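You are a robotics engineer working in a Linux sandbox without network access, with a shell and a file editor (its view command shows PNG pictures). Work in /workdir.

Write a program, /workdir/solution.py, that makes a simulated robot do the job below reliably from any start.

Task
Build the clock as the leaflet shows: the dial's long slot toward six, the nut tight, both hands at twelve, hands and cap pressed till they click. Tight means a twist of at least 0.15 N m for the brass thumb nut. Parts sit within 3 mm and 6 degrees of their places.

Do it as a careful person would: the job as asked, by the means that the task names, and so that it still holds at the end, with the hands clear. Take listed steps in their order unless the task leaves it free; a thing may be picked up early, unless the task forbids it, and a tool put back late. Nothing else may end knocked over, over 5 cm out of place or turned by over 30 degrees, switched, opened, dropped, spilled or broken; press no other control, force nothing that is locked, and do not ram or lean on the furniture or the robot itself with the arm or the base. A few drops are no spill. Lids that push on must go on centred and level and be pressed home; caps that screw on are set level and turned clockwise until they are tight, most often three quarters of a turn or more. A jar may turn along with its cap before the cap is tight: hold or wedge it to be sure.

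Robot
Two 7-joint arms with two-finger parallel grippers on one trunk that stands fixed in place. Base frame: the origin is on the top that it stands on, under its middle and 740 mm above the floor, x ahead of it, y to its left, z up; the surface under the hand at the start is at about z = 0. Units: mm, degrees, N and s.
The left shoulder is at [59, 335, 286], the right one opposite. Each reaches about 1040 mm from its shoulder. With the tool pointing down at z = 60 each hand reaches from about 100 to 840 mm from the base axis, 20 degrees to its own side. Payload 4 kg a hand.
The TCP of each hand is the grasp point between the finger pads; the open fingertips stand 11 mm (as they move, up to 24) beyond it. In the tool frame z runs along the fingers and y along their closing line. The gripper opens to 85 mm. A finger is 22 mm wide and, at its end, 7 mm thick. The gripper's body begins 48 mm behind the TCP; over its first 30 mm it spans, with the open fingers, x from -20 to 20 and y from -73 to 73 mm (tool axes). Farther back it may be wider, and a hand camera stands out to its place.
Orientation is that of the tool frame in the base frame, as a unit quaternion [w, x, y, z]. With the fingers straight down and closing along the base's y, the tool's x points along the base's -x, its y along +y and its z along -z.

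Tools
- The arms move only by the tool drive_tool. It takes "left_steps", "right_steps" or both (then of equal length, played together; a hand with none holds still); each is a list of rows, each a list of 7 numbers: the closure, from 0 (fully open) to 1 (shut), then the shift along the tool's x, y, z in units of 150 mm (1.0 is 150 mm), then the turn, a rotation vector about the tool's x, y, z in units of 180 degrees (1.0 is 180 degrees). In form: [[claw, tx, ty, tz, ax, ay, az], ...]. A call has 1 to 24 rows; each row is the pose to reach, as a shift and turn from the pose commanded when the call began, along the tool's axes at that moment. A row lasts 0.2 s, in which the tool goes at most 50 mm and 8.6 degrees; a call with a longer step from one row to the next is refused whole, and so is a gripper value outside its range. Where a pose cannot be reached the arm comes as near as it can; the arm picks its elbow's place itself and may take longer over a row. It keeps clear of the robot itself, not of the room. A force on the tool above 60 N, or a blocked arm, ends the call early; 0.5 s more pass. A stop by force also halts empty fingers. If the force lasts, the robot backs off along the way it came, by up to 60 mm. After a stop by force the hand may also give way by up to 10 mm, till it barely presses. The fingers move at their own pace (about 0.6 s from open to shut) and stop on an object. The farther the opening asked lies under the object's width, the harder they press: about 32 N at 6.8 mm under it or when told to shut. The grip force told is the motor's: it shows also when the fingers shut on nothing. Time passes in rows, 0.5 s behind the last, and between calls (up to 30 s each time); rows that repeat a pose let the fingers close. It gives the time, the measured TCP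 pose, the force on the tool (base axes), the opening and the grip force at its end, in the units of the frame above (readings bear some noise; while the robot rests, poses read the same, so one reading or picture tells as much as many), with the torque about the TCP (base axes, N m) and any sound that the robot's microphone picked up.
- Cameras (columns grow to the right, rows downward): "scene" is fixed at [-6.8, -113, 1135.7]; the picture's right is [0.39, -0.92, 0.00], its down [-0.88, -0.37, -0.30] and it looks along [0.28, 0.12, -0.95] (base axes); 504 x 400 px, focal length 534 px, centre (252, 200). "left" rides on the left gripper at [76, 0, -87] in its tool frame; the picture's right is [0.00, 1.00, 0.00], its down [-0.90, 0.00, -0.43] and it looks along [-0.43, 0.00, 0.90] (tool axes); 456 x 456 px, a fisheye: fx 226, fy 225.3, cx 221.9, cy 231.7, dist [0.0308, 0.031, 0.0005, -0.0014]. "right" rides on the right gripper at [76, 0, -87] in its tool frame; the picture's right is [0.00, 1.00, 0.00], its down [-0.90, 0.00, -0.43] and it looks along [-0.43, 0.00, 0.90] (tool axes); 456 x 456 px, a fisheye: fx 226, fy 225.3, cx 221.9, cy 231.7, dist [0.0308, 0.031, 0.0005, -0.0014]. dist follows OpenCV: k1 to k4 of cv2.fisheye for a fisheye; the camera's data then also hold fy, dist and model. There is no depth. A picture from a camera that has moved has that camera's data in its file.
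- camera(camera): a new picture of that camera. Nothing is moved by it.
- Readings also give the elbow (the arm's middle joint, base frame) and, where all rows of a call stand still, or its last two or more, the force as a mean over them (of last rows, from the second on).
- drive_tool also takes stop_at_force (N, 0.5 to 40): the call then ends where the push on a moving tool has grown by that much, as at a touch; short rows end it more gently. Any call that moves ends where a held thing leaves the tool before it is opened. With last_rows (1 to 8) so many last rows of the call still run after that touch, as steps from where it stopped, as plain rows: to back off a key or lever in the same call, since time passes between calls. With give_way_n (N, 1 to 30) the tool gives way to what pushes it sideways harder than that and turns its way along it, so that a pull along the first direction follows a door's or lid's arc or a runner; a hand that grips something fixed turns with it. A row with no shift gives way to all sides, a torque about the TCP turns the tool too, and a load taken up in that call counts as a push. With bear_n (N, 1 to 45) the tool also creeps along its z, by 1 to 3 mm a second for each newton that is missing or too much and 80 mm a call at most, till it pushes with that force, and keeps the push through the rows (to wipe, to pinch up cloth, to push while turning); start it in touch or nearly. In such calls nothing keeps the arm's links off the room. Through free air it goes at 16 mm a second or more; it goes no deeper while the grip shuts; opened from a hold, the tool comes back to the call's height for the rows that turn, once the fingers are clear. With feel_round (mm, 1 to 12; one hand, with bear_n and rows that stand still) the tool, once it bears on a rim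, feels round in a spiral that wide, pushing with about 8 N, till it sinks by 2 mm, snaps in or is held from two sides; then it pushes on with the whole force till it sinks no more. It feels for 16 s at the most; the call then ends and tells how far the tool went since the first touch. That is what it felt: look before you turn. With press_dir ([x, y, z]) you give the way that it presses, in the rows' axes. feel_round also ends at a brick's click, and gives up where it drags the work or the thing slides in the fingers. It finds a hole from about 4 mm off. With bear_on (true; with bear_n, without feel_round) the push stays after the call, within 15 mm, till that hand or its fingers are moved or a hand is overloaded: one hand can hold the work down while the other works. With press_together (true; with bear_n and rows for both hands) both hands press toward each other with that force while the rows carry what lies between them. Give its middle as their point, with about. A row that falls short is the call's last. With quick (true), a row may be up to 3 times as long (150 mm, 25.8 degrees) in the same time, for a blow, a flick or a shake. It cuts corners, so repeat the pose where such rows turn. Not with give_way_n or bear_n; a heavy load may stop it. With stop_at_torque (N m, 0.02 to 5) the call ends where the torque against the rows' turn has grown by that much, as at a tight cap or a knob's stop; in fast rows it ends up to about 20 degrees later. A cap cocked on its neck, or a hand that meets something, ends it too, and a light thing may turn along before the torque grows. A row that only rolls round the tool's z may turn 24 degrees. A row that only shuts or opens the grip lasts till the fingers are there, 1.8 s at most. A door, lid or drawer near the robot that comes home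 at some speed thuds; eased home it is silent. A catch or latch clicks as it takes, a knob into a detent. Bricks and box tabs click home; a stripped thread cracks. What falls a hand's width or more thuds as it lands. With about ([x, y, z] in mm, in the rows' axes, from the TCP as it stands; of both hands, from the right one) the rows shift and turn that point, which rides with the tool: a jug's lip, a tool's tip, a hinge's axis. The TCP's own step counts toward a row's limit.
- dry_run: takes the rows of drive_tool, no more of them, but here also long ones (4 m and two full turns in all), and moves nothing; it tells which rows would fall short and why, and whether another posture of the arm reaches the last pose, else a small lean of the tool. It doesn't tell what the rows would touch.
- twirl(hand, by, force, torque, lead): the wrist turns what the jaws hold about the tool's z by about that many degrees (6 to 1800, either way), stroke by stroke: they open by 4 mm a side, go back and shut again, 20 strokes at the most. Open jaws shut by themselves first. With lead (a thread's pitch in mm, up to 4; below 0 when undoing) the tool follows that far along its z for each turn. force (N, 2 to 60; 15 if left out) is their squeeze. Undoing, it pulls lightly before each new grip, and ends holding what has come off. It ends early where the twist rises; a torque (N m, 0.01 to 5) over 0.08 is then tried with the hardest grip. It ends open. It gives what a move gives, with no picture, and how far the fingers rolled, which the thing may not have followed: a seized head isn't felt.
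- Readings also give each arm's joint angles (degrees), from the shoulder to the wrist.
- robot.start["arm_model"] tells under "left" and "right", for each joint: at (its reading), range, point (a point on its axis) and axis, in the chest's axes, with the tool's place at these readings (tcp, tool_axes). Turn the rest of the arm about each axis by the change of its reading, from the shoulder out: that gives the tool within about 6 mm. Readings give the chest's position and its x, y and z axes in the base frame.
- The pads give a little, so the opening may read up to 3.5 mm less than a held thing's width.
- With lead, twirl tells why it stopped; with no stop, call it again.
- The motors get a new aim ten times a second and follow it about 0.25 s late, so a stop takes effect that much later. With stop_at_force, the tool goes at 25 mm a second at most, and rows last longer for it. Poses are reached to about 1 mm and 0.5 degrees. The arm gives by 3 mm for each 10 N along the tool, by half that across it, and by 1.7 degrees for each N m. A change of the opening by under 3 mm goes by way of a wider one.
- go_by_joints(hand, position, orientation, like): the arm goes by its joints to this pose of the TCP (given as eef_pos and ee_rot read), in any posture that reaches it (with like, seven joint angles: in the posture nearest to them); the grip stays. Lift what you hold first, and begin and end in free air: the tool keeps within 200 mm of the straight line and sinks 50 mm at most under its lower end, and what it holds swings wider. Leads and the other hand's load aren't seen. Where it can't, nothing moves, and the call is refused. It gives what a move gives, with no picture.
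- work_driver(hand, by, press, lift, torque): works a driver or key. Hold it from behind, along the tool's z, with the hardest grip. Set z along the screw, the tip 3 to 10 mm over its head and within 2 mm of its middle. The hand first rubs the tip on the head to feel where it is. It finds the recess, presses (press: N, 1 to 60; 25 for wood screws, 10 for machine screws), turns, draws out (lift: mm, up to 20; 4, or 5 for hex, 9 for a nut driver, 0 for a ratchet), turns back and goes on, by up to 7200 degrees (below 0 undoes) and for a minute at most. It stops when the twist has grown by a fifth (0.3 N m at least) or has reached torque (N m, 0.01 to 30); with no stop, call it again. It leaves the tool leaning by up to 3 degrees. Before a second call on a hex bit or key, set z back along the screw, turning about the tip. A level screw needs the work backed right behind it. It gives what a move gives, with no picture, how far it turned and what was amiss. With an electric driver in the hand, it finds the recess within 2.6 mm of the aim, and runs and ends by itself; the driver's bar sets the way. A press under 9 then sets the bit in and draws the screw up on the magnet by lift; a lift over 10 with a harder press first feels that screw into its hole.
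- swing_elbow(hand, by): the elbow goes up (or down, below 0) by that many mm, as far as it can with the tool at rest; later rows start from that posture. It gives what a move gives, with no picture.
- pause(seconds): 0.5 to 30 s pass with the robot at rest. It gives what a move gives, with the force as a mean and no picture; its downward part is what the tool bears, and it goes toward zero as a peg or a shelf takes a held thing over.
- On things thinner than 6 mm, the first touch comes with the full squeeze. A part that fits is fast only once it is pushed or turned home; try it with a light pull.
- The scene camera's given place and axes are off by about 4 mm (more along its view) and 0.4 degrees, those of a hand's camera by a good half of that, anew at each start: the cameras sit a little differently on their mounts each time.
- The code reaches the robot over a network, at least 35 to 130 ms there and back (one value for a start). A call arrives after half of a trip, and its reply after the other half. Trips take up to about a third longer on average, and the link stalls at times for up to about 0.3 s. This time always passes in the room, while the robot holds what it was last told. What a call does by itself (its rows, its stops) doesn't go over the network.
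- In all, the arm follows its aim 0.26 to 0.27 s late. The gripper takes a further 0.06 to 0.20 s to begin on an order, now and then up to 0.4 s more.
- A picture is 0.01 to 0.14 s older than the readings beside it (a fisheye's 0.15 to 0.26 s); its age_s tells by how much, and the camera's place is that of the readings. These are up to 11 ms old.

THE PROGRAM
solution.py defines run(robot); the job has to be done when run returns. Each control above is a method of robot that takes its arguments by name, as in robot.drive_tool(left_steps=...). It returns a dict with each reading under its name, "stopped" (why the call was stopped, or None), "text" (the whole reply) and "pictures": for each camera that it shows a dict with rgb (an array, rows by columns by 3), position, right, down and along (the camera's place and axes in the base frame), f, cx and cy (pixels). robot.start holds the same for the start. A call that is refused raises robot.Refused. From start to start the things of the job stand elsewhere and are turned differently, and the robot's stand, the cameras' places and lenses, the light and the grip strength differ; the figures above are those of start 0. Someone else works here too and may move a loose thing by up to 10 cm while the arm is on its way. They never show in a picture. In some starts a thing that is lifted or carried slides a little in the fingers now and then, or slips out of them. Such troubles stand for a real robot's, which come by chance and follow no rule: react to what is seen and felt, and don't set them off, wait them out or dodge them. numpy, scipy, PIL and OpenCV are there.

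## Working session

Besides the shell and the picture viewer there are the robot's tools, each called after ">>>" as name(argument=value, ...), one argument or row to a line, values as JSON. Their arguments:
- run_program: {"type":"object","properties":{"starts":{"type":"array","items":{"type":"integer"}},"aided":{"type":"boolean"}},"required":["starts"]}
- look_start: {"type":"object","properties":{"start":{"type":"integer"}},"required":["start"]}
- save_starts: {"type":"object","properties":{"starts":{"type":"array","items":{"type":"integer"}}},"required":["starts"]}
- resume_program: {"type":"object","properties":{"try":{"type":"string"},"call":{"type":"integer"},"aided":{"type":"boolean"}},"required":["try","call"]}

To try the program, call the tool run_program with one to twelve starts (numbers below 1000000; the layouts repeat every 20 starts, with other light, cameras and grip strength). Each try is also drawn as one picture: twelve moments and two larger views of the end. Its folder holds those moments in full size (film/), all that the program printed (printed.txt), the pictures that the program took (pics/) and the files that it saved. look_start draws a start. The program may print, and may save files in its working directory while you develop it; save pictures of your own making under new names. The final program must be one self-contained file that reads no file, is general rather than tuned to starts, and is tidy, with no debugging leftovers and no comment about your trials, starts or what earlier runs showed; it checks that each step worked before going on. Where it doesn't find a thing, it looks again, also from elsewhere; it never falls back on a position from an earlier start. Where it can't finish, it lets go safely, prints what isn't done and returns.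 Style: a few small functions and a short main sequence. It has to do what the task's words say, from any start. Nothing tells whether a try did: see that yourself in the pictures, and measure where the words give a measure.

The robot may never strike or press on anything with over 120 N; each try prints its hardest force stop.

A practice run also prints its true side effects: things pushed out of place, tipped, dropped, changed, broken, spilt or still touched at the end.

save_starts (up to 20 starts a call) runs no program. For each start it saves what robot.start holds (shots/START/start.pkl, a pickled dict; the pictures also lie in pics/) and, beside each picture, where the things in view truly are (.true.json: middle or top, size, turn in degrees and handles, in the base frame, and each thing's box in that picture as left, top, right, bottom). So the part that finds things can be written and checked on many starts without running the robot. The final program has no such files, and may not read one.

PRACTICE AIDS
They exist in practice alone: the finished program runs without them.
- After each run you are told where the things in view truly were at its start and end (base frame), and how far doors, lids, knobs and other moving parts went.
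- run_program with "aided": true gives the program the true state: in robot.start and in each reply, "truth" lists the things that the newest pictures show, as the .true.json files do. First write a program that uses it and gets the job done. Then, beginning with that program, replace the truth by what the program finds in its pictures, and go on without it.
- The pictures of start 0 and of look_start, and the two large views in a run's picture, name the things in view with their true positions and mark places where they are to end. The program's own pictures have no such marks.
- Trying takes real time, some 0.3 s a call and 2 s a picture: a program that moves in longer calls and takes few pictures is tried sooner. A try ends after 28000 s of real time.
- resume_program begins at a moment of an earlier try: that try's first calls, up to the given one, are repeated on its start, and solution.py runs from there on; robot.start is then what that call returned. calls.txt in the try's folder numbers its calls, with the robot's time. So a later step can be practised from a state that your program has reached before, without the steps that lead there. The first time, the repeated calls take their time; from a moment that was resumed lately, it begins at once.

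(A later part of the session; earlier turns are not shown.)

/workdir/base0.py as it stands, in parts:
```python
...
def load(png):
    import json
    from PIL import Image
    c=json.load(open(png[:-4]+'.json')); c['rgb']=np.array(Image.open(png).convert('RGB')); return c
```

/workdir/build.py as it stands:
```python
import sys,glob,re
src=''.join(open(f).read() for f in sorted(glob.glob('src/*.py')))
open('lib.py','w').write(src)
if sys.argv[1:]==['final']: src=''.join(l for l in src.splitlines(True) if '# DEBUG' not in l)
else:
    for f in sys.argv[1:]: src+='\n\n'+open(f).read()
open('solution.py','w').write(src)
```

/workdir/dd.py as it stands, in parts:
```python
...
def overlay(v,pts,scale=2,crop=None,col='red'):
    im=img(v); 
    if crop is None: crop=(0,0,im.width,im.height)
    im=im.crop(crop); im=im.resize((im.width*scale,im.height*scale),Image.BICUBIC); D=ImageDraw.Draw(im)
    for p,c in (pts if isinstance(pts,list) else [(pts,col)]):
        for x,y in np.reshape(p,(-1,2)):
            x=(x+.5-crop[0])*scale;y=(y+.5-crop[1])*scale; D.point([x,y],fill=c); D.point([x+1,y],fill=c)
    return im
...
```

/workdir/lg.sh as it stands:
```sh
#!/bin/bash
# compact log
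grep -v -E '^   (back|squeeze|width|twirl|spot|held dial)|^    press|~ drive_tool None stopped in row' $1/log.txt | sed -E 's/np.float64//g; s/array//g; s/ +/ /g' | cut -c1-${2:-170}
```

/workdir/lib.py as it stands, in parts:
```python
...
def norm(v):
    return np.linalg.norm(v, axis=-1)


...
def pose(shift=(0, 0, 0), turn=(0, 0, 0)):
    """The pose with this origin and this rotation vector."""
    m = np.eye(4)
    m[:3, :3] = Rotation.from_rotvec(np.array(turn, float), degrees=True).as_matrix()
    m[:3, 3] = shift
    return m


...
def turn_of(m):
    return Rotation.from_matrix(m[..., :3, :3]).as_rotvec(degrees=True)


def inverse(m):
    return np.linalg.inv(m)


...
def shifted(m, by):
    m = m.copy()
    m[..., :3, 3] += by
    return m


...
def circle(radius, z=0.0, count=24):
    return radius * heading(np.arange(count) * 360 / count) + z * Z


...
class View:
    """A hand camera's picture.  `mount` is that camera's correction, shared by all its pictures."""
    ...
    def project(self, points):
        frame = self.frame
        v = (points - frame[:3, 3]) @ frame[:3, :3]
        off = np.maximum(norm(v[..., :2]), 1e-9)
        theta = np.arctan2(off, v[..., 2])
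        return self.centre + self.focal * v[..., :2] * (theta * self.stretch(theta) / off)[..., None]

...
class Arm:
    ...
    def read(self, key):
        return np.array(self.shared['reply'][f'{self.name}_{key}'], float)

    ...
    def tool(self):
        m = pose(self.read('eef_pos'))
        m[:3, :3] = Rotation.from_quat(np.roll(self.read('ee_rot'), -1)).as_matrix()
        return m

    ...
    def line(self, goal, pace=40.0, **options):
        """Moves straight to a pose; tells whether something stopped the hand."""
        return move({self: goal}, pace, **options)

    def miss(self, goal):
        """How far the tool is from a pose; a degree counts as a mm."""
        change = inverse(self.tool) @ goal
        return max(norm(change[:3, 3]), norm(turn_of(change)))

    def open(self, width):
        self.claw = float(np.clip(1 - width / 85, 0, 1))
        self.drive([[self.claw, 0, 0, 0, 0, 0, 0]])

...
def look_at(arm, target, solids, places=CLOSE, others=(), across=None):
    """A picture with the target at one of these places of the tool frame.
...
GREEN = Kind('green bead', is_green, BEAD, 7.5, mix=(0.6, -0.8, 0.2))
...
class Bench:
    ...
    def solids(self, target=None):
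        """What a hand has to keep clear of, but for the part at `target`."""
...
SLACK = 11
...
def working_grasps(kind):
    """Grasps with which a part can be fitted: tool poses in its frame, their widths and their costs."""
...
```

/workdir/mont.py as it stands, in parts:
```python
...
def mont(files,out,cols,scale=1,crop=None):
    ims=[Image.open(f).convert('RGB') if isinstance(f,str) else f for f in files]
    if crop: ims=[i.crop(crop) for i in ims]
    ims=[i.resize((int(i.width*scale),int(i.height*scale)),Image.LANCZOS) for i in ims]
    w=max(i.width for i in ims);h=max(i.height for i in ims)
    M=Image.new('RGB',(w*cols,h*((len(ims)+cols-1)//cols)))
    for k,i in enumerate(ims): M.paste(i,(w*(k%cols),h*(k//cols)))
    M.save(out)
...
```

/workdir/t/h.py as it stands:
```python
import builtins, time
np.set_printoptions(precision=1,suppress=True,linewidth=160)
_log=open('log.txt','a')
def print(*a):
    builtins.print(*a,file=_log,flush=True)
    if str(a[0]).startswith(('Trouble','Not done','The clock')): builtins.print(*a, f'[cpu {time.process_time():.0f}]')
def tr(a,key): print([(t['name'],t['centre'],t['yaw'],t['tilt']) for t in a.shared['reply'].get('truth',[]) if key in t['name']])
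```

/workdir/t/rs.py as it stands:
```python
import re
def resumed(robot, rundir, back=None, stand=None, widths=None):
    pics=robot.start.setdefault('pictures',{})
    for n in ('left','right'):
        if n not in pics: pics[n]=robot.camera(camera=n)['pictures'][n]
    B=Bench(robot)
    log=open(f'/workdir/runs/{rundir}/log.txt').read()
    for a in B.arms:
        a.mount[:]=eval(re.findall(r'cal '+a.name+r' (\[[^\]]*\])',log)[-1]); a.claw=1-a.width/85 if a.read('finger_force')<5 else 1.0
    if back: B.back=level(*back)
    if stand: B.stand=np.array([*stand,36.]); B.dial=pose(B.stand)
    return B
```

View /workdir/runs/062_start155/film.png

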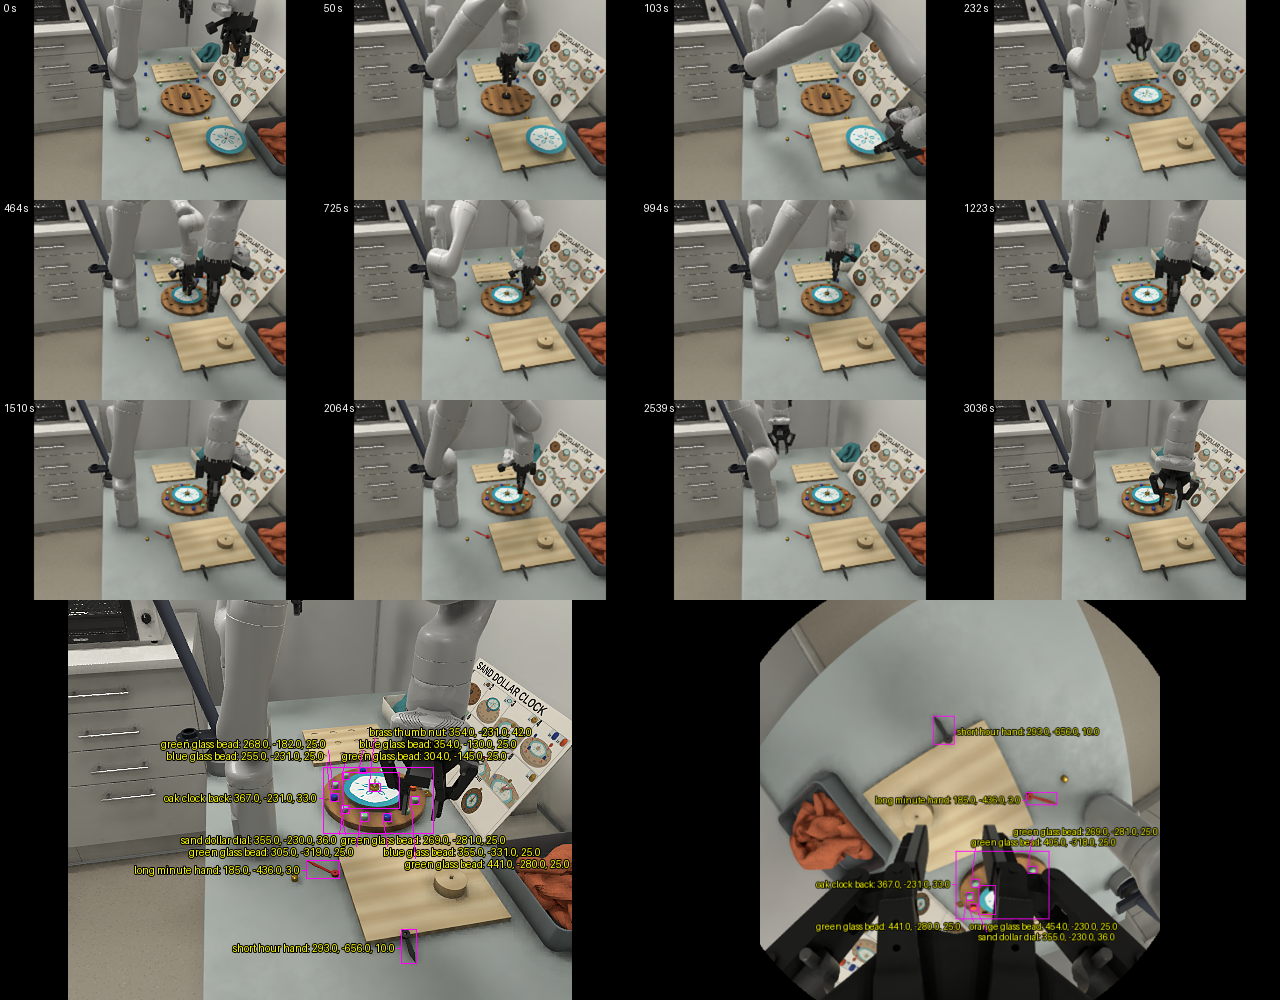

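```bash
cd /workdir && bash lg.sh runs/062_start155 210 | sed -n '37,78p;98,150p' | grep -v -E '^ (held|socket)' | cut -c1-200
```

```text
 saw orange bead left [511. -41. 10.] (([520.2, -42.6, 7.4]), (85.0)) [(0.0, 0.44, 0.7), (85.0, 0.88, 0.81), (90.0, 0.81, 0.79), (71.0, 0.87, 0.76)]
 ends [0.64, 0.63] [(0.0), (0.0)]
 pick left lean 32.0 yaw -18.0 cost 7.9
 down left [370. 260. 1.5] tilt 0.0 lean 55.0
 saw orange bead left [370. 260. 8.] (([369. , 258.7, 1.6]), (0.0)) [(0.0, 0.74, 0.8), (26.0, 0.64, 0.82), (24.0, 0.63, 0.79), (178.0, 0.73, 0.79)]
 pick right lean 0.0 yaw 165.0 cost 4.8
 lower [0. 0.] 5.0 (([ 0.7, -0.6]), ([ 0.9, -0.8, 0.9]))
 lower [1.2 0. ] 1.2 (([ 2.4, -0. ]), ([3.1, 0.4, 1.2]))
Trouble: the orange bead is not in its socket.
 saw orange bead right [ 451. -230. 28.] (([ 449.8, -230.5, 19.3]), (0.0)) [(0.0, 0.55, 0.8), (166.0, 0.66, 0.77), (16.0, 0.66, 0.76), (17.0, 0.53, 0.72)]
 pick right lean 0.0 yaw 165.0 cost 6.6
 lower [0. 0.] 6.6 (([-0.5, 0.1]), ([-2.1, 0.3, 1.4]))
 lower [1.2 0. ] 6.4 (([ 0.5, -0.5]), ([-1.2, 0.1, 0.7]))
 lower [0.6 1. ] 6.5 (([0.4, 0.6]), ([-0.2, -1.3, 0.4]))
 lower [-0.6 1. ] 6.5 (([-0.8, 0.9]), ([ 0.5, -1.4, 1. ]))
 lower [-1.2 0. ] 6.4 (([-0.8, -0.2]), ([-0.5, -0.3, 1. ]))
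 lower [-0.6 -1. ] 6.6 (([ 0.1, -1. ]), ([0.5, 0.7, 0.7]))
 lower [ 0.6 -1. ] 6.6 (([ 0.7, -0.7]), ([-1.2, -0.8, 1.2]))
Trouble: the orange bead does not go into its socket.
 down right [370. 240. 1.5] tilt 0.0 lean 0.0
 saw orange bead left [368. 242. 10.] (([367. , 241.3, 3.3]), (0.0)) [(0.0, 0.75, 0.79), (22.0, 0.62, 0.8), (16.0, 0.62, 0.78), (4.0, 0.73, 0.77)]
 pick right lean 0.0 yaw 105.0 cost 4.3
 lower [0. 0.] 0.1 (([0.7, 1.3]), ([3.3, 0. , 1. ]))
Trouble: the orange bead is not in its socket.
 saw orange bead right [ 451. -229. 28.] (([ 450.7, -229.3, 18. ]), (0.0)) [(0.0, 0.53, 0.78), (171.0, 0.58, 0.77), (21.0, 0.57, 0.73), (22.0, 0.48, 0.71)]
 pick right lean 0.0 yaw 150.0 cost 8.7
 lower [0. 0.] 1.4 (([ 0.3, -0.8]), ([ 0.9, 0.2, -0.2]))
 saw green bead right [56. 93. 10.] (([50.8, 93.1, 0.8]), (0.0)) [(0.0, 0.93, 0.74)]
 pick right lean 0.0 yaw -75.0 cost 4.3
 lower [0. 0.] -0.6 (([-0.9, -0.2]), ([ 0.9, -0.4, -1.2]))
== done the green bead at 1 1178.6
 saw green bead right [ 139. -259. 10.] (([ 139.1, -258.5, 1.4]), (0.0)) [(0.0, 0.93, 0.84)]
 pick left lean 24.0 yaw -90.0 cost 11.9
Trouble: the green bead is not in the fingers.
 saw green bead left [446. 226. 10.] (([444.8, 225.9, 0.6]), (0.0)) [(0.0, 0.92, 0.75)]
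 pick right lean 0.0 yaw -15.0 cost 4.3
 lower [0. 0.] 7.4 (([0.5, 0.5]), ([-0.9, 0.7, 0.4]))
 lower [1.2 0. ] 8.4 (([2.9, 0.3]), ([-0.4, -0.3, 0.6]))
 lower [0.6 1. ] 8.3 (([1.5, 1.7]), ([ 0.1, -0.8, 0.8]))
 lower [-0.6 1. ] 7.2 (([0.1, 0.6]), ([ 0.2, -0.1, -0.3]))
 lower [-1.2 0. ] 1.4 (([-0.9, -0.1]), ([-0.5, -0.4, 3.3]))
== done the green bead at 2 1312.5
 saw green bead left [309. 236. 10.] (([302.7, 235.7, 1.6]), (0.0)) [(0.0, 0.89, 0.74)]
 pick left lean 12.0 yaw 0.0 cost 8.1
 lower [0. 0.] 0.4 (([0.9, 0.3]), ([ 0.3, -0.5, -1. ]))
== done the green bead at 4 1347.8
 saw green bead left [254. -74. 10.] (([253.7, -73.9, 0.7]), (0.0)) [(0.0, 0.88, 0.78)]
 pick left lean 0.0 yaw 60.0 cost 4.4
 lower [0. 0.] -0.7 (([0.1, 0.8]), ([-0.4, -0.2, -0.8]))
== done the green bead at 5 1387.2
 saw green bead left [352. 164. 10.] (([351.4, 165. , 0.7]), (0.0)) [(0.0, 0.85, 0.72), (16.0, 0.59, 0.71), (177.0, 0.85, 0.69), (59.0, 0.49, 0.65)]
 pick left lean 12.0 yaw -90.0 cost 10.6
 lower [0. 0.] 4.9 (([-0.2, -0.7]), ([-0.1, -0.2, -0.2]))
 lower [1.2 0. ] -0.7 (([ 0.6, -0. ]), ([-2. , 0.8, -0.4]))
== done the green bead at 7 1427.8
 saw green bead left [412. -72. 10.] (([412.4, -72.6, -0.7]), (0.0)) [(0.0, 0.77, 0.65), (177.0, 0.77, 0.63), (7.0, 0.69, 0.6), (84.0, 0.5, 0.56)]
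 pick left lean 0.0 yaw -105.0 cost 4.4
 lower [0. 0.] 0.1 (([ 0.3, -0.4]), ([-0.7, -0.1, -0.3]))
== done the green bead at 8 1464.3
 saw green bead left [491. 17. 10.] (([490.1, 19.1, 0.5]), (0.0)) [(0.0, 0.7, 0.64), (20.0, 0.59, 0.65), (52.0, 0.58, 0.63), (175.0, 0.77, 0.63)]
 pick left lean 12.0 yaw -0.0 cost 10.9
 lower [0. 0.] 0.5 (([0.5, 0.8]), ([-2.5, 0.9, 1.2]))
```

```bash
cd /workdir && grep -n -B8 -A4 'green bead is not in the fingers' runs/062_start155/log.txt | cut -c1-220; grep -n -B8 -A3 'blue bead is not in the fingers' runs/062_start131/log.txt | cut -c1-220;  awk '$2>1178 && $2<1230' runs/062_start155/calls.txt | tr '\n' ';'; ls runs/062_start155/film
```

```text
188-   held green bead [-0.4 -1.   0. ] [ 0. -0.  0.] 0.89
189-   lower [0. 0.] -0.6 (array([-0.9, -0.2]), array([ 0.9, -0.4, -1.2]))
190-   back [ 351.7 -230.4] 0.3 0.79
191-   socket 1 [-0.8  0.2] 0.75 0.99
192-== done the green bead at 1 1178.6
193-   saw green bead right [ 139. -259.   10.] (array([ 139.1, -258.5,    1.4]), np.float64(0.0)) [(0.0, 0.93, 0.84)]
194-   pick left lean 24.0 yaw -90.0 cost 11.9
195-   width 0.2 17.6
196:Trouble: the green bead is not in the fingers.
197-   back [ 352.2 -231.9] 1.1 0.62
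198-   socket 2 [0.7 0. ] 0.37 0.31
199-   back [ 350.9 -231.2] 0.9 0.71
200-   socket 2 [-1.3 -0.5] 0.33 0.2
97-   held blue bead [ 0.5 -0.7 -0. ] [ 0. -0. -0.] 0.83
98-   lower [0. 0.] -0.5 (array([-0.4, -0.7]), array([ 0.4, -3.1,  1.3]))
99-   back [349.  -77.4] -0.3 0.75
100-   socket 3 [0.1 1.3] 0.65 0.79
101-== done the blue bead at 3 641.4
102-   saw blue bead left [205. 249.  10.] (array([206.6, 248.3,   0. ]), np.float64(0.0)) [(0.0, 0.98, 0.8)]
103-   pick right lean 0.0 yaw -165.0 cost 4.3
104-   width 0.1 17.6
105:Trouble: the blue bead is not in the fingers.
106-   back [349.4 -77.4] -0.4 0.93
107-   socket 6 [ 0.7 -0.1] 0.36 0.54
108-   back [348.6 -77.3] -0.4 0.71
564 1178.6 s drive_tool;565 1178.6 s camera;566 1180.5 s go_by_joints;567 1182.5 s go_by_joints;568 1182.5 s camera;569 1185.6 s go_by_joints;570 1186.9 s go_by_joints;571 1186.9 s camera;572 1190.2 s go_by_joints;573 1194.4 s go_by_joints;574 1196.8 s go_by_joints;575 1198.2 s drive_tool;576 1199.7 s drive_tool;577 1202.4 s drive_tool;578 1203.6 s drive_tool;579 1204.7 s drive_tool;580 1205.7 s drive_tool;581 1208.1 s drive_tool;582 1209.1 s drive_tool;583 1211.8 s go_by_joints;584 1214.8 s go_by_joints;585 1214.8 s camera;586 1217.4 s drive_tool;587 1217.5 s camera;588 1222.7 s go_by_joints;589 1222.7 s camera;590 1225.2 s go_by_joints;591 1225.2 s camera;592 1228.6 s go_by_joints;593 1229.9 s drive_tool;00_0s.png
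01_50s.png
02_103s.png
03_232s.png
04_464s.png
05_725s.png
06_994s.png
07_1223s.png
08_1510s.png
09_2064s.png
10_2539s.png
11_3036s.png
```

```bash
cd /workdir && ls runs/062_start155/pics/*.png | sed 's/.*\///' | awk -F_ '$1>0' | sed -n '150,175p' | tr '\n' ' '; grep -c camera runs/062_start155/calls.txt; awk '$1>=560 && $1<=612' runs/062_start155/calls.txt | grep camera | tr '\n' ';'; cat mont.py; sed -n 1,60p dd.py
```

```text
1306_right.png 1308_right.png 1310_right.png 1312_right.png 1314_right.png 1318_left.png 1321_left.png 1323_left.png 1325_left.png 1329_right.png 1331_right.png 1333_right.png 1335_right.png 1337_right.png 1339_right.png 1347_left.png 1349_left.png 134_right.png 1351_left.png 1353_left.png 1357_right.png 1359_right.png 1361_right.png 1363_right.png 1365_right.png 1368_right.png 491
565 1178.6 s camera;568 1182.5 s camera;571 1186.9 s camera;585 1214.8 s camera;587 1217.5 s camera;589 1222.7 s camera;591 1225.2 s camera;595 1234.1 s camera;597 1236.1 s camera;599 1238.5 s camera;601 1242.1 s camera;603 1248.1 s camera;605 1250.1 s camera;608 1257.0 s camera;611 1261.3 s camera;import sys
from PIL import Image
def mont(files,out,cols,scale=1,crop=None):
    ims=[Image.open(f).convert('RGB') if isinstance(f,str) else f for f in files]
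    if crop: ims=[i.crop(crop) for i in ims]
    ims=[i.resize((int(i.width*scale),int(i.height*scale)),Image.LANCZOS) for i in ims]
    w=max(i.width for i in ims);h=max(i.height for i in ims)
    M=Image.new('RGB',(w*cols,h*((len(ims)+cols-1)//cols)))
    for k,i in enumerate(ims): M.paste(i,(w*(k%cols),h*(k//cols)))
    M.save(out)
if __name__=='__main__':
    mont(sys.argv[4:],sys.argv[1],int(sys.argv[2]),float(sys.argv[3]))
import json,glob,numpy as np
from PIL import Image, ImageDraw
from lib import *
from mont import mont
np.set_printoptions(precision=2,suppress=True,linewidth=160)
CAMF=np.eye(4); CAMF[:3,3]=CAMERA; CAMF[:3,:3]=np.array([[0,1,0],[-.9026,0,-.4305],[-.4305,0,.9026]]).T
def loadpic(f,mount=None,width=85):
    c=json.load(open(f[:-4]+'.json')); c['rgb']=np.array(Image.open(f).convert('RGB'))
    g=colour_gains({'rgb':np.array(Image.open(sorted(glob.glob(f.rsplit('/',1)[0]+'/00*_'+f.split('_')[-1]))[0]).convert('RGB'))})
    v=View(c,g,np.zeros(6) if mount is None else mount,None,width); v.tool=v.given@inverse(CAMF); v.file=f; return v
def run9(s):
    d=f'data/009_start{s}'; log=json.load(open(d+'/log.json')); fs=sorted(glob.glob(d+'/pics/*.png'))[3:]
    assert len(fs)==len(log)
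    M={'left':np.zeros(6),'right':np.zeros(6)}; out=[]
    for f,l in zip(fs,log):
        v=loadpic(f,M[l[1]]); v.tag,v.arm,v.target,v.tool=l[0],l[1],np.array(l[3]),np.array(l[4]); v.width=85 if v.tag in('over','cal','dial') else 32; out.append(v)
    return out
def img(v): return Image.fromarray(np.clip(v.rgb if hasattr(v,'rgb') else v,0,255).astype(np.uint8))
def overlay(v,pts,scale=2,crop=None,col='red'):
    im=img(v); 
    if crop is None: crop=(0,0,im.width,im.height)
    im=im.crop(crop); im=im.resize((im.width*scale,im.height*scale),Image.BICUBIC); D=ImageDraw.Draw(im)
    for p,c in (pts if isinstance(pts,list) else [(pts,col)]):
        for x,y in np.reshape(p,(-1,2)):
            x=(x+.5-crop[0])*scale;y=(y+.5-crop[1])*scale; D.point([x,y],fill=c); D.point([x+1,y],fill=c)
    return im
def around(v,p,half):
    u=v.project(np.array(p,float)).round().astype(int); return (u[0]-half,u[1]-half,u[0]+half,u[1]+half)
import pickle
class Fake:
    def __init__(s,n):
        s.start=pickle.load(open(f'shots/{n}/start.pkl','rb'))
        s.sh={'reply':s.start}; s.L=Arm(s,'left',s.sh); s.R=Arm(s,'right',s.sh)
def truth(n):
    out={}
    for f in glob.glob(f'shots/{n}/pics/*.true.json'):
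        for t in [x for x in json.load(open(f)).values() if isinstance(x,list)][0]: out[(t['name'],tuple(t['centre']))]=t
    return list(out.values())
def tfind(T,key): return [t for t in T if key in t['name']][0]
def backof(T):
    t=tfind(T,'oak'); yaw=t['yaw']+90; return np.array([*t['centre'][:2],22])-12.5*heading(yaw),yaw
def calibrate(views,back): return fit_pose(views, back_outline, back, (*FLAT, 3, 3, 3, 0.25, 0.25, 0.1), reaches=(8, 6, 4, 2, 1.5))
def cal9(s):
    V=run9(s); out={}
    for arm in('left','right'):
        C=[v for v in V if v.arm==arm and v.tag=='cal']; B=[spot_back(v) for v in C]
        C=[v for v,b in zip(C,B) if b is not None and norm(b[:2,3]-B[-1][:2,3])<15]
        b,q=calibrate(C,B[-1]); b,m=turned_to_twelve(C,b); out[arm]=(b,q,m)
    return V,out
KD=dict(orange=ORANGE,blue=BLUE_BEAD,green=GREEN,nut=NUT,cap=CAP,hour=HOUR,minute=MINUTE)
def showfit(v,k,at,half=26,scale=4,near=None):
    if at is None: return overlay(v,[],scale,around(v,near,half))
    return overlay(v,[(v.project(apply(at,k.outline(v,at)[0])),'cyan')],scale,around(v,apply(at,(k.points.max(0)+k.points.min(0))/2),half))
import re
def views_of(d,width=30):
    M={a:np.array(eval(m)) for a,m in re.findall(r'cal (\w+) (\[[^\]]*\])',open(d+'/log.txt').read())}
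    V=[loadpic(f,M['left' if 'left' in f else 'right'],width) for f in sorted(glob.glob(d+'/pics/*.png'),key=lambda f:int(f.split('/')[-1].split('_')[0])) if 'scene' not in f]
    for v in V: v.n=int(v.file.split('/')[-1].split('_')[0])
    return V
def tri(obs):
```

```bash
cd /workdir && cat > /tmp/a.py <<'P'
from dd import *
import glob
fs=sorted([f for f in glob.glob('data/062_start155/pics/*.png') if 'scene' not in f],key=lambda f:int(f.split('/')[-1].split('_')[0]))
sel=[f for f in fs if 566<=int(f.split('/')[-1].split('_')[0])<=615]
print([f.split('/')[-1] for f in sel])
mont(sel[:12],'v/a.png',4,0.8)
P
PYTHONPATH=. python3 /tmp/a.py
```

```text
Traceback (most recent call last):
  File "/tmp/a.py", line 1, in <module>
    from dd import *
  File "/workdir/dd.py", line 3, in <module>
    from lib import *
  File "/workdir/lib.py", line 10, in <module>
    import cv2
ModuleNotFoundError: No module named 'cv2'
```

View /workdir/v/a.png

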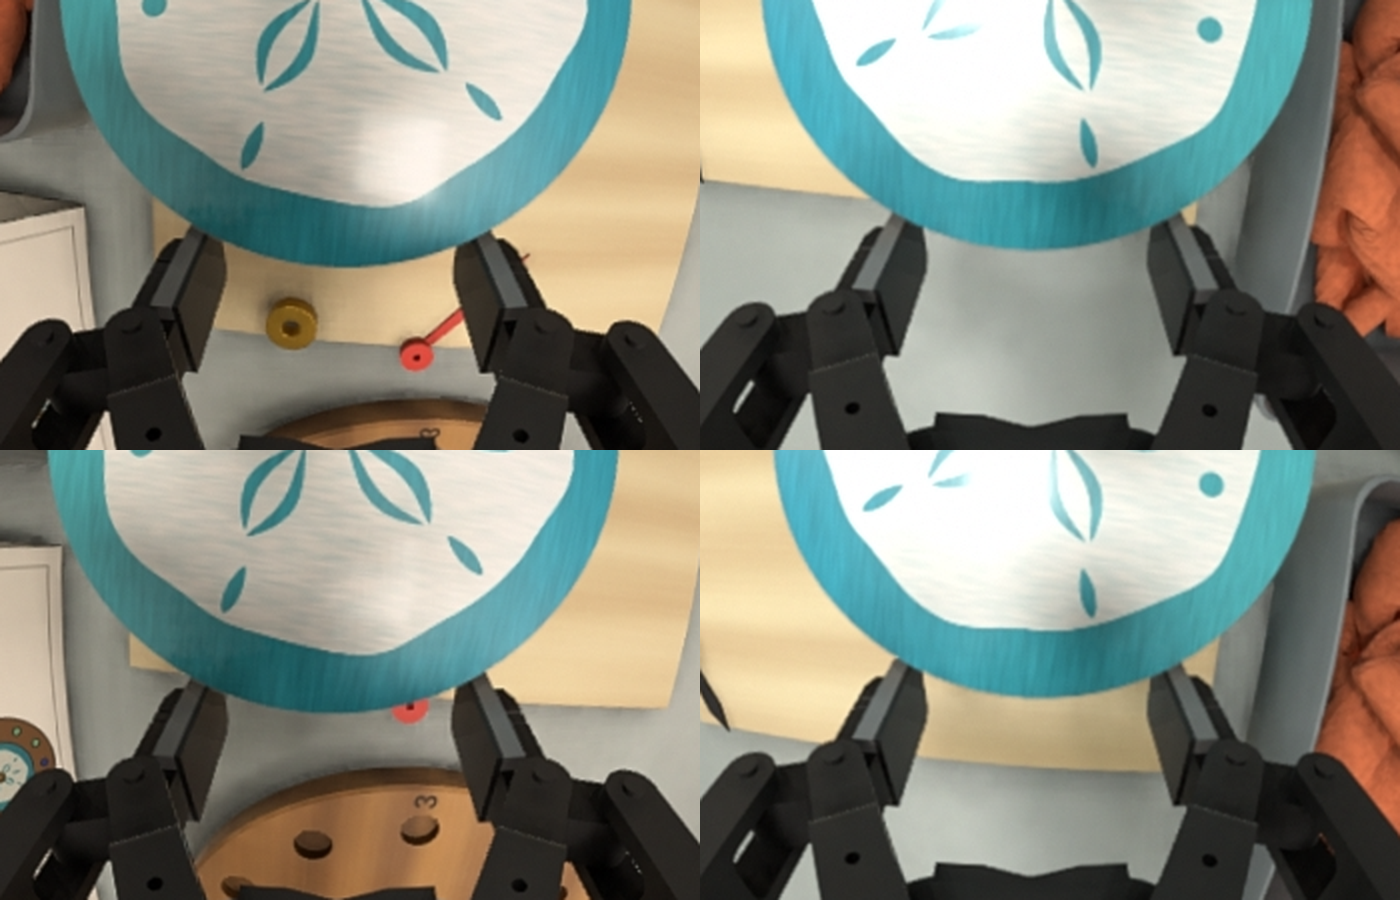

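```bash
cd /workdir && python3 -c "exec(open('/tmp/a.py').read())"
```

```text
['568_right.png', '575_right.png', '578_right.png', '581_right.png', '590_right.png', '596_right.png', '599_right.png', '602_right.png', '612_right.png']
```

View /workdir/v/a.png

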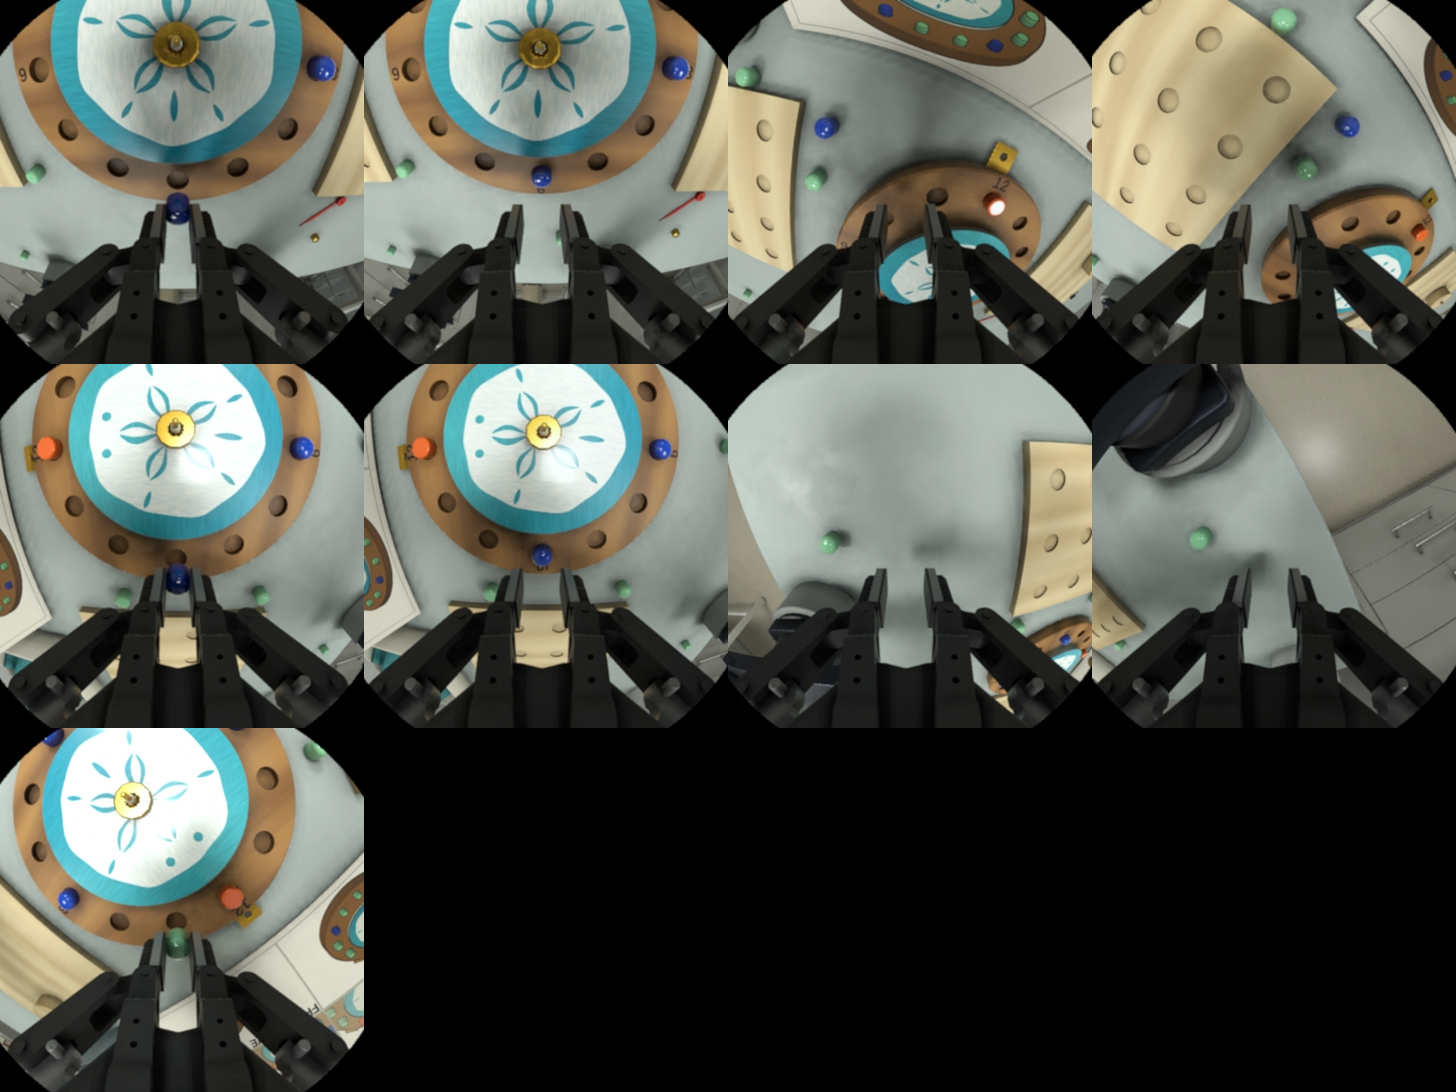

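```bash
cd /workdir && cat > /tmp/a.py <<'P'
from dd import *
import glob
fs=sorted([f for f in glob.glob('data/062_start155/pics/*.png') if 'scene' not in f],key=lambda f:int(f.split('/')[-1].split('_')[0]))
cams=[l.split() for l in open('data/062_start155/calls.txt') if 'camera' in l]
print(len(fs),len(cams))
fs=fs[len(fs)-len(cams):]
sel=[f for f,c in zip(fs,cams) if 566<=int(c[0])<=615]
print([f.split('/')[-1] for f in sel])
mont(sel[:2]+sel[4:14],'v/a.png',4,0.8)
P
python3 -c "exec(open('/tmp/a.py').read())"
```

```text
493 491
['621_right.png', '624_right.png', '638_left.png', '640_left.png', '643_left.png', '645_left.png', '649_right.png', '651_right.png', '653_right.png', '655_right.png', '657_right.png', '659_right.png', '662_left.png', '665_left.png']
```

View /workdir/v/a.png

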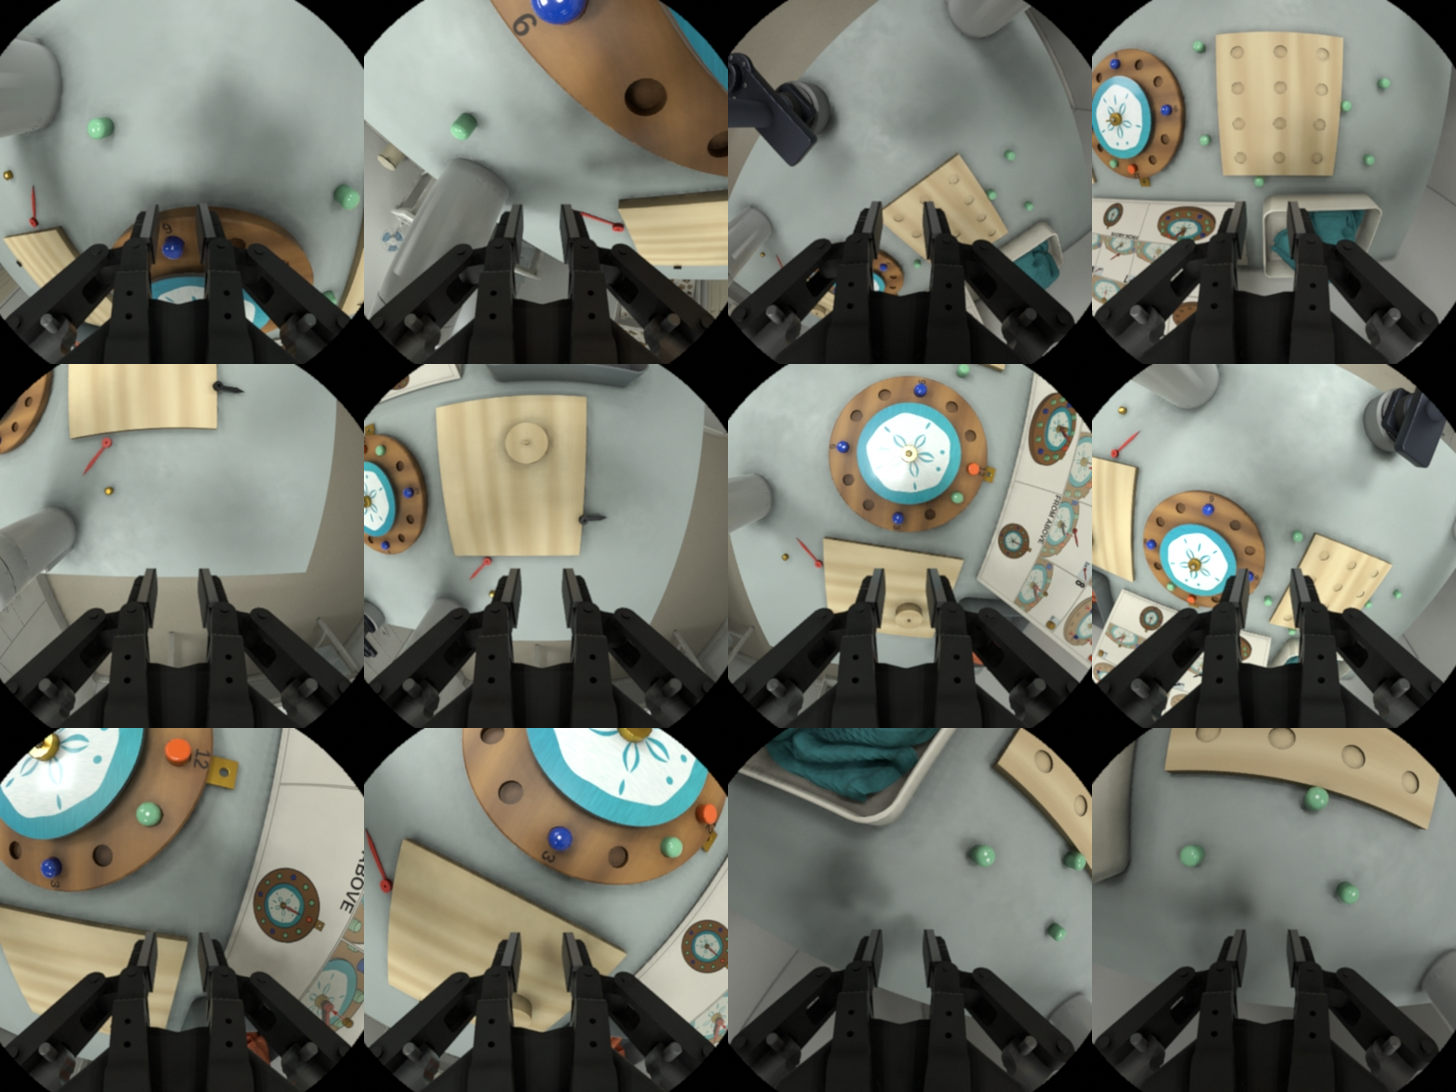

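```bash
cd /workdir && cat > t/e66.py <<'E'
def run(robot):
    B=resumed(robot,'062_start155',(351.7,-230.4,0.3),(413,-545))
    L,R=B.arms
    def rep(n):
        r=robot.camera(camera=n)
        builtins.print(n,[(t['centre'],t['tilt']) for t in r.get('truth',[]) if 'green' in t['name'] and t['centre'][0]<250])
    rep('left'); rep('scene')
    L.line(shifted(L.aim,80*Z)); rep('left')
    for p in ((20,-220,0),(0,-130,0)):
        try:
            look_at(L,np.array(p,float),B.solids(),[(50,0,150),(80,0,100)]); rep('left')
        except Trouble as e: builtins.print(e)
E
python3 build.py t/h.py t/rs.py t/e66.py
```

```text
(no output)
```

>>> resume_program(
  try="062_start155",
  call=574,
  aided=true,
)

```text
start 155: the program ran to its end; ended at 1204 s after 12 calls; force stops 0; side effects: none; picture: runs/066_start155/film.png
truly, at the start (base frame, mm): oak clock back middle [364.0, -230.0, 33.0], turned -90.0 degrees; orange glass bead middle [513.0, -40.0, 9.0], turned 64.0 degrees; green glass bead middle [445.0, 227.0, 10.0], turned -81.0 degrees; green glass bead middle [254.0, -74.0, 10.0], turned -102.0 degrees; blue glass bead middle [190.0, 54.0, 10.0], turned -18.0 degrees; green glass bead middle [303.0, 236.0, 10.0], turned 166.0 degrees; green glass bead middle [412.0, -72.0, 10.0], turned 140.0 degrees; blue glass bead middle [463.0, -73.0, 10.0], turned 72.0 degrees; green glass bead middle [52.0, 93.0, 10.0], turned 59.0 degrees; green glass bead middle [490.0, 20.0, 10.0], turned -148.0 degrees; blue glass bead middle [212.0, 197.0, 10.0], turned -13.0 degrees; green glass bead middle [352.0, 165.0, 10.0], turned -31.0 degrees; green glass bead middle [139.0, -259.0, 10.0], turned 82.0 degrees; sand dollar dial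 middle [413.0, -545.0, 38.0], turned -90.0 degrees; brass thumb nut middle [400.0, -389.0, 12.0], turned -172.0 degrees; short hour hand middle [293.0, -656.0, 10.0], turned -178.0 degrees
truly, at the end (base frame, mm): oak clock back middle [367.0, -231.0, 33.0], turned -89.0 degrees; orange glass bead middle [454.0, -230.0, 25.0], turned 31.0 degrees; green glass bead middle [445.0, 227.0, 10.0], turned -81.0 degrees; green glass bead middle [254.0, -74.0, 10.0], turned -102.0 degrees; blue glass bead middle [355.0, -331.0, 25.0], turned 148.0 degrees; green glass bead middle [303.0, 236.0, 10.0], turned 166.0 degrees; green glass bead middle [412.0, -72.0, 10.0], turned 140.0 degrees; blue glass bead middle [354.0, -130.0, 25.0], turned -48.0 degrees; green glass bead middle [440.0, -280.0, 25.0], turned 91.0 degrees; green glass bead middle [490.0, 20.0, 10.0], turned -148.0 degrees; blue glass bead middle [255.0, -232.0, 25.0], turned 29.0 degrees; green glass bead middle [352.0, 165.0, 10.0], turned -31.0 degrees; green glass bead middle [139.0, -259.0, 10.0], turned 82.0 degrees; sand dollar dial middle [354.0, -230.0, 36.0], turned -92.0 degrees; brass thumb nut middle [354.0, -231.0, 42.0], turned 164.0 degrees; short hour hand middle [293.0, -656.0, 10.0], turned -178.0 degrees
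left [([139.0, -259.0, 10.0], 0)]
scene [([139.0, -259.0, 10.0], 0)]
left [([139.0, -259.0, 10.0], 0)]
left [([139.0, -259.0, 10.0], 0)]
left [([139.0, -259.0, 10.0], 0)]
```

```bash
cd /workdir && cat > t/e67.py <<'E'
def run(robot):
    B=resumed(robot,'062_start155',(351.7,-230.4,0.3),(413,-545))
    L,R=B.arms
    def rep(n):
        r=robot.camera(camera=n)
        builtins.print(n,L.tool[:3,3],round(L.width,1),L.read('contact_force'),L.read('joint angles'),[(t['centre'],t['tilt']) for t in r.get('truth',[]) if 'green' in t['name'] and t['centre'][0]<250])
    at=pose((139.1,-258.5,0))
    best=min((at@g for g,w,c in working_grasps(GREEN)),key=lambda t:norm(turn_of(inverse(t)@L.tool)))
    builtins.print(best[:3,3],L.miss(shifted(best,45*Z)))
    L.aim=shifted(best,45*Z)
    rep('left')
    L.open(17.6+SLACK); rep('left')
    L.line(shifted(best,22*Z),15,stop_at_force=5); rep('left')
    L.line(shifted(best,12*Z),2,stop_at_force=4); rep('left')
    L.line(best,2,stop_at_force=4); rep('left')
    L.open(0); rep('left')
    L.line(shifted(L.aim,50*Z),10); rep('left'); rep('scene')
E
python3 build.py t/h.py t/rs.py t/e67.py
```

```text
(no output)
```

>>> resume_program(
  try="062_start155",
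  call=574,
  aided=true,
)

```text
start 155: the program ran to its end; ended at 1207 s after 16 calls; force stops 0; side effects: none; picture: runs/067_start155/film.png
truly, at the start (base frame, mm): oak clock back middle [364.0, -230.0, 33.0], turned -90.0 degrees; orange glass bead middle [513.0, -40.0, 9.0], turned 64.0 degrees; green glass bead middle [445.0, 227.0, 10.0], turned -81.0 degrees; green glass bead middle [254.0, -74.0, 10.0], turned -102.0 degrees; blue glass bead middle [190.0, 54.0, 10.0], turned -18.0 degrees; green glass bead middle [303.0, 236.0, 10.0], turned 166.0 degrees; green glass bead middle [412.0, -72.0, 10.0], turned 140.0 degrees; blue glass bead middle [463.0, -73.0, 10.0], turned 72.0 degrees; green glass bead middle [52.0, 93.0, 10.0], turned 59.0 degrees; green glass bead middle [490.0, 20.0, 10.0], turned -148.0 degrees; blue glass bead middle [212.0, 197.0, 10.0], turned -13.0 degrees; green glass bead middle [352.0, 165.0, 10.0], turned -31.0 degrees; green glass bead middle [139.0, -259.0, 10.0], turned 82.0 degrees; sand dollar dial middle [413.0, -545.0, 38.0], turned -90.0 degrees; brass thumb nut middle [400.0, -389.0, 12.0], turned -172.0 degrees; short hour hand middle [293.0, -656.0, 10.0], turned -178.0 degrees
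truly, at the end (base frame, mm): oak clock back middle [367.0, -231.0, 33.0], turned -89.0 degrees; orange glass bead middle [454.0, -230.0, 25.0], turned 31.0 degrees; green glass bead middle [445.0, 227.0, 10.0], turned -81.0 degrees; green glass bead middle [254.0, -74.0, 10.0], turned -102.0 degrees; blue glass bead middle [355.0, -331.0, 25.0], turned 148.0 degrees; green glass bead middle [303.0, 236.0, 10.0], turned 166.0 degrees; green glass bead middle [412.0, -72.0, 10.0], turned 140.0 degrees; blue glass bead middle [354.0, -130.0, 25.0], turned -48.0 degrees; green glass bead middle [440.0, -280.0, 25.0], turned 91.0 degrees; green glass bead middle [490.0, 20.0, 10.0], turned -148.0 degrees; blue glass bead middle [255.0, -232.0, 25.0], turned 29.0 degrees; green glass bead middle [352.0, 165.0, 10.0], turned -31.0 degrees; sand dollar dial middle [354.0, -230.0, 36.0], turned -92.0 degrees; brass thumb nut middle [354.0, -231.0, 42.0], turned 164.0 degrees; short hour hand middle [293.0, -656.0, 10.0], turned -178.0 degrees; long minute hand middle [185.0, -436.0, 3.0], turned 45.0 degrees
[ 139.1 -254.1   34.1] 1.1636189748309826
left [ 138.5 -255.1   78.9] 30.1 [0.  1.  0.6] [ 57.4  46.3 -36.2 100.7  58.7  24.4 139.8] [([139.0, -259.0, 10.0], 0)]
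left [ 138.9 -255.    79.2] 29.2 [ 0.6 -0.7  0.3] [ 57.3  46.3 -36.2 100.8  58.6  24.4 139.8] [([139.0, -259.0, 10.0], 0)]
left [ 138.9 -255.5   55.1] 29.2 [-0.1  0.1  0.5] [ 59.7  47.9 -32.2 101.4  62.   20.8 136.1] [([50.0, -299.0, 10.0], 0)]
left [ 139.3 -255.4   45.5] 29.2 [ 0.   0.  -0.2] [ 60.7  48.6 -30.5 101.7  63.4  19.2 134.6] [([50.0, -299.0, 10.0], 0)]
left [ 138.5 -254.4   33. ] 29.2 [ 0.4 -0.1  1.1] [ 62.4  49.3 -27.8 102.1  65.4  17.  132.1] [([50.0, -299.0, 10.0], 0)]
left [ 138.5 -254.4   33.2] 0.0 [0.1 0.3 0.1] [ 62.4  49.3 -27.8 102.2  65.4  17.  132. ] [([50.0, -299.0, 10.0], 0)]
left [ 136.6 -255.3   85.4] 0.0 [-0.8 -1.   0.6] [ 56.9  45.9 -37.5 100.6  58.5  25.6 139.9] [([50.0, -299.0, 10.0], 0)]
scene [ 136.6 -255.3   85.4] 0.0 [-0.8 -1.   0.6] [ 56.9  45.9 -37.5 100.6  58.5  25.6 139.9] [([50.0, -299.0, 10.0], 0)]
```

```bash
cd /workdir && cat > /tmp/a.py <<'P'
from dd import *
import glob
fs=sorted(glob.glob('runs/067_start155/pics/*_left.png'),key=lambda f:int(f.split('/')[-1].split('_')[0]))[-7:]
ims=[]
for f in (fs[1],fs[2],fs[-1]):
    c=json.load(open(f[:-4]+'.json')); c['rgb']=np.array(Image.open(f).convert('RGB'))
    v=View(c,np.ones(3),np.zeros(6),None,30)
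    ims.append(overlay(v,[(v.project(circle(9,0)+[50,-299,0]),'red'),(v.project(circle(9,18)+[50,-299,0]),'red')],1))
mont(ims,'v/a.png',3,1)
P
python3 -c "exec(open('/tmp/a.py').read())"
```

```text
(no output)
```

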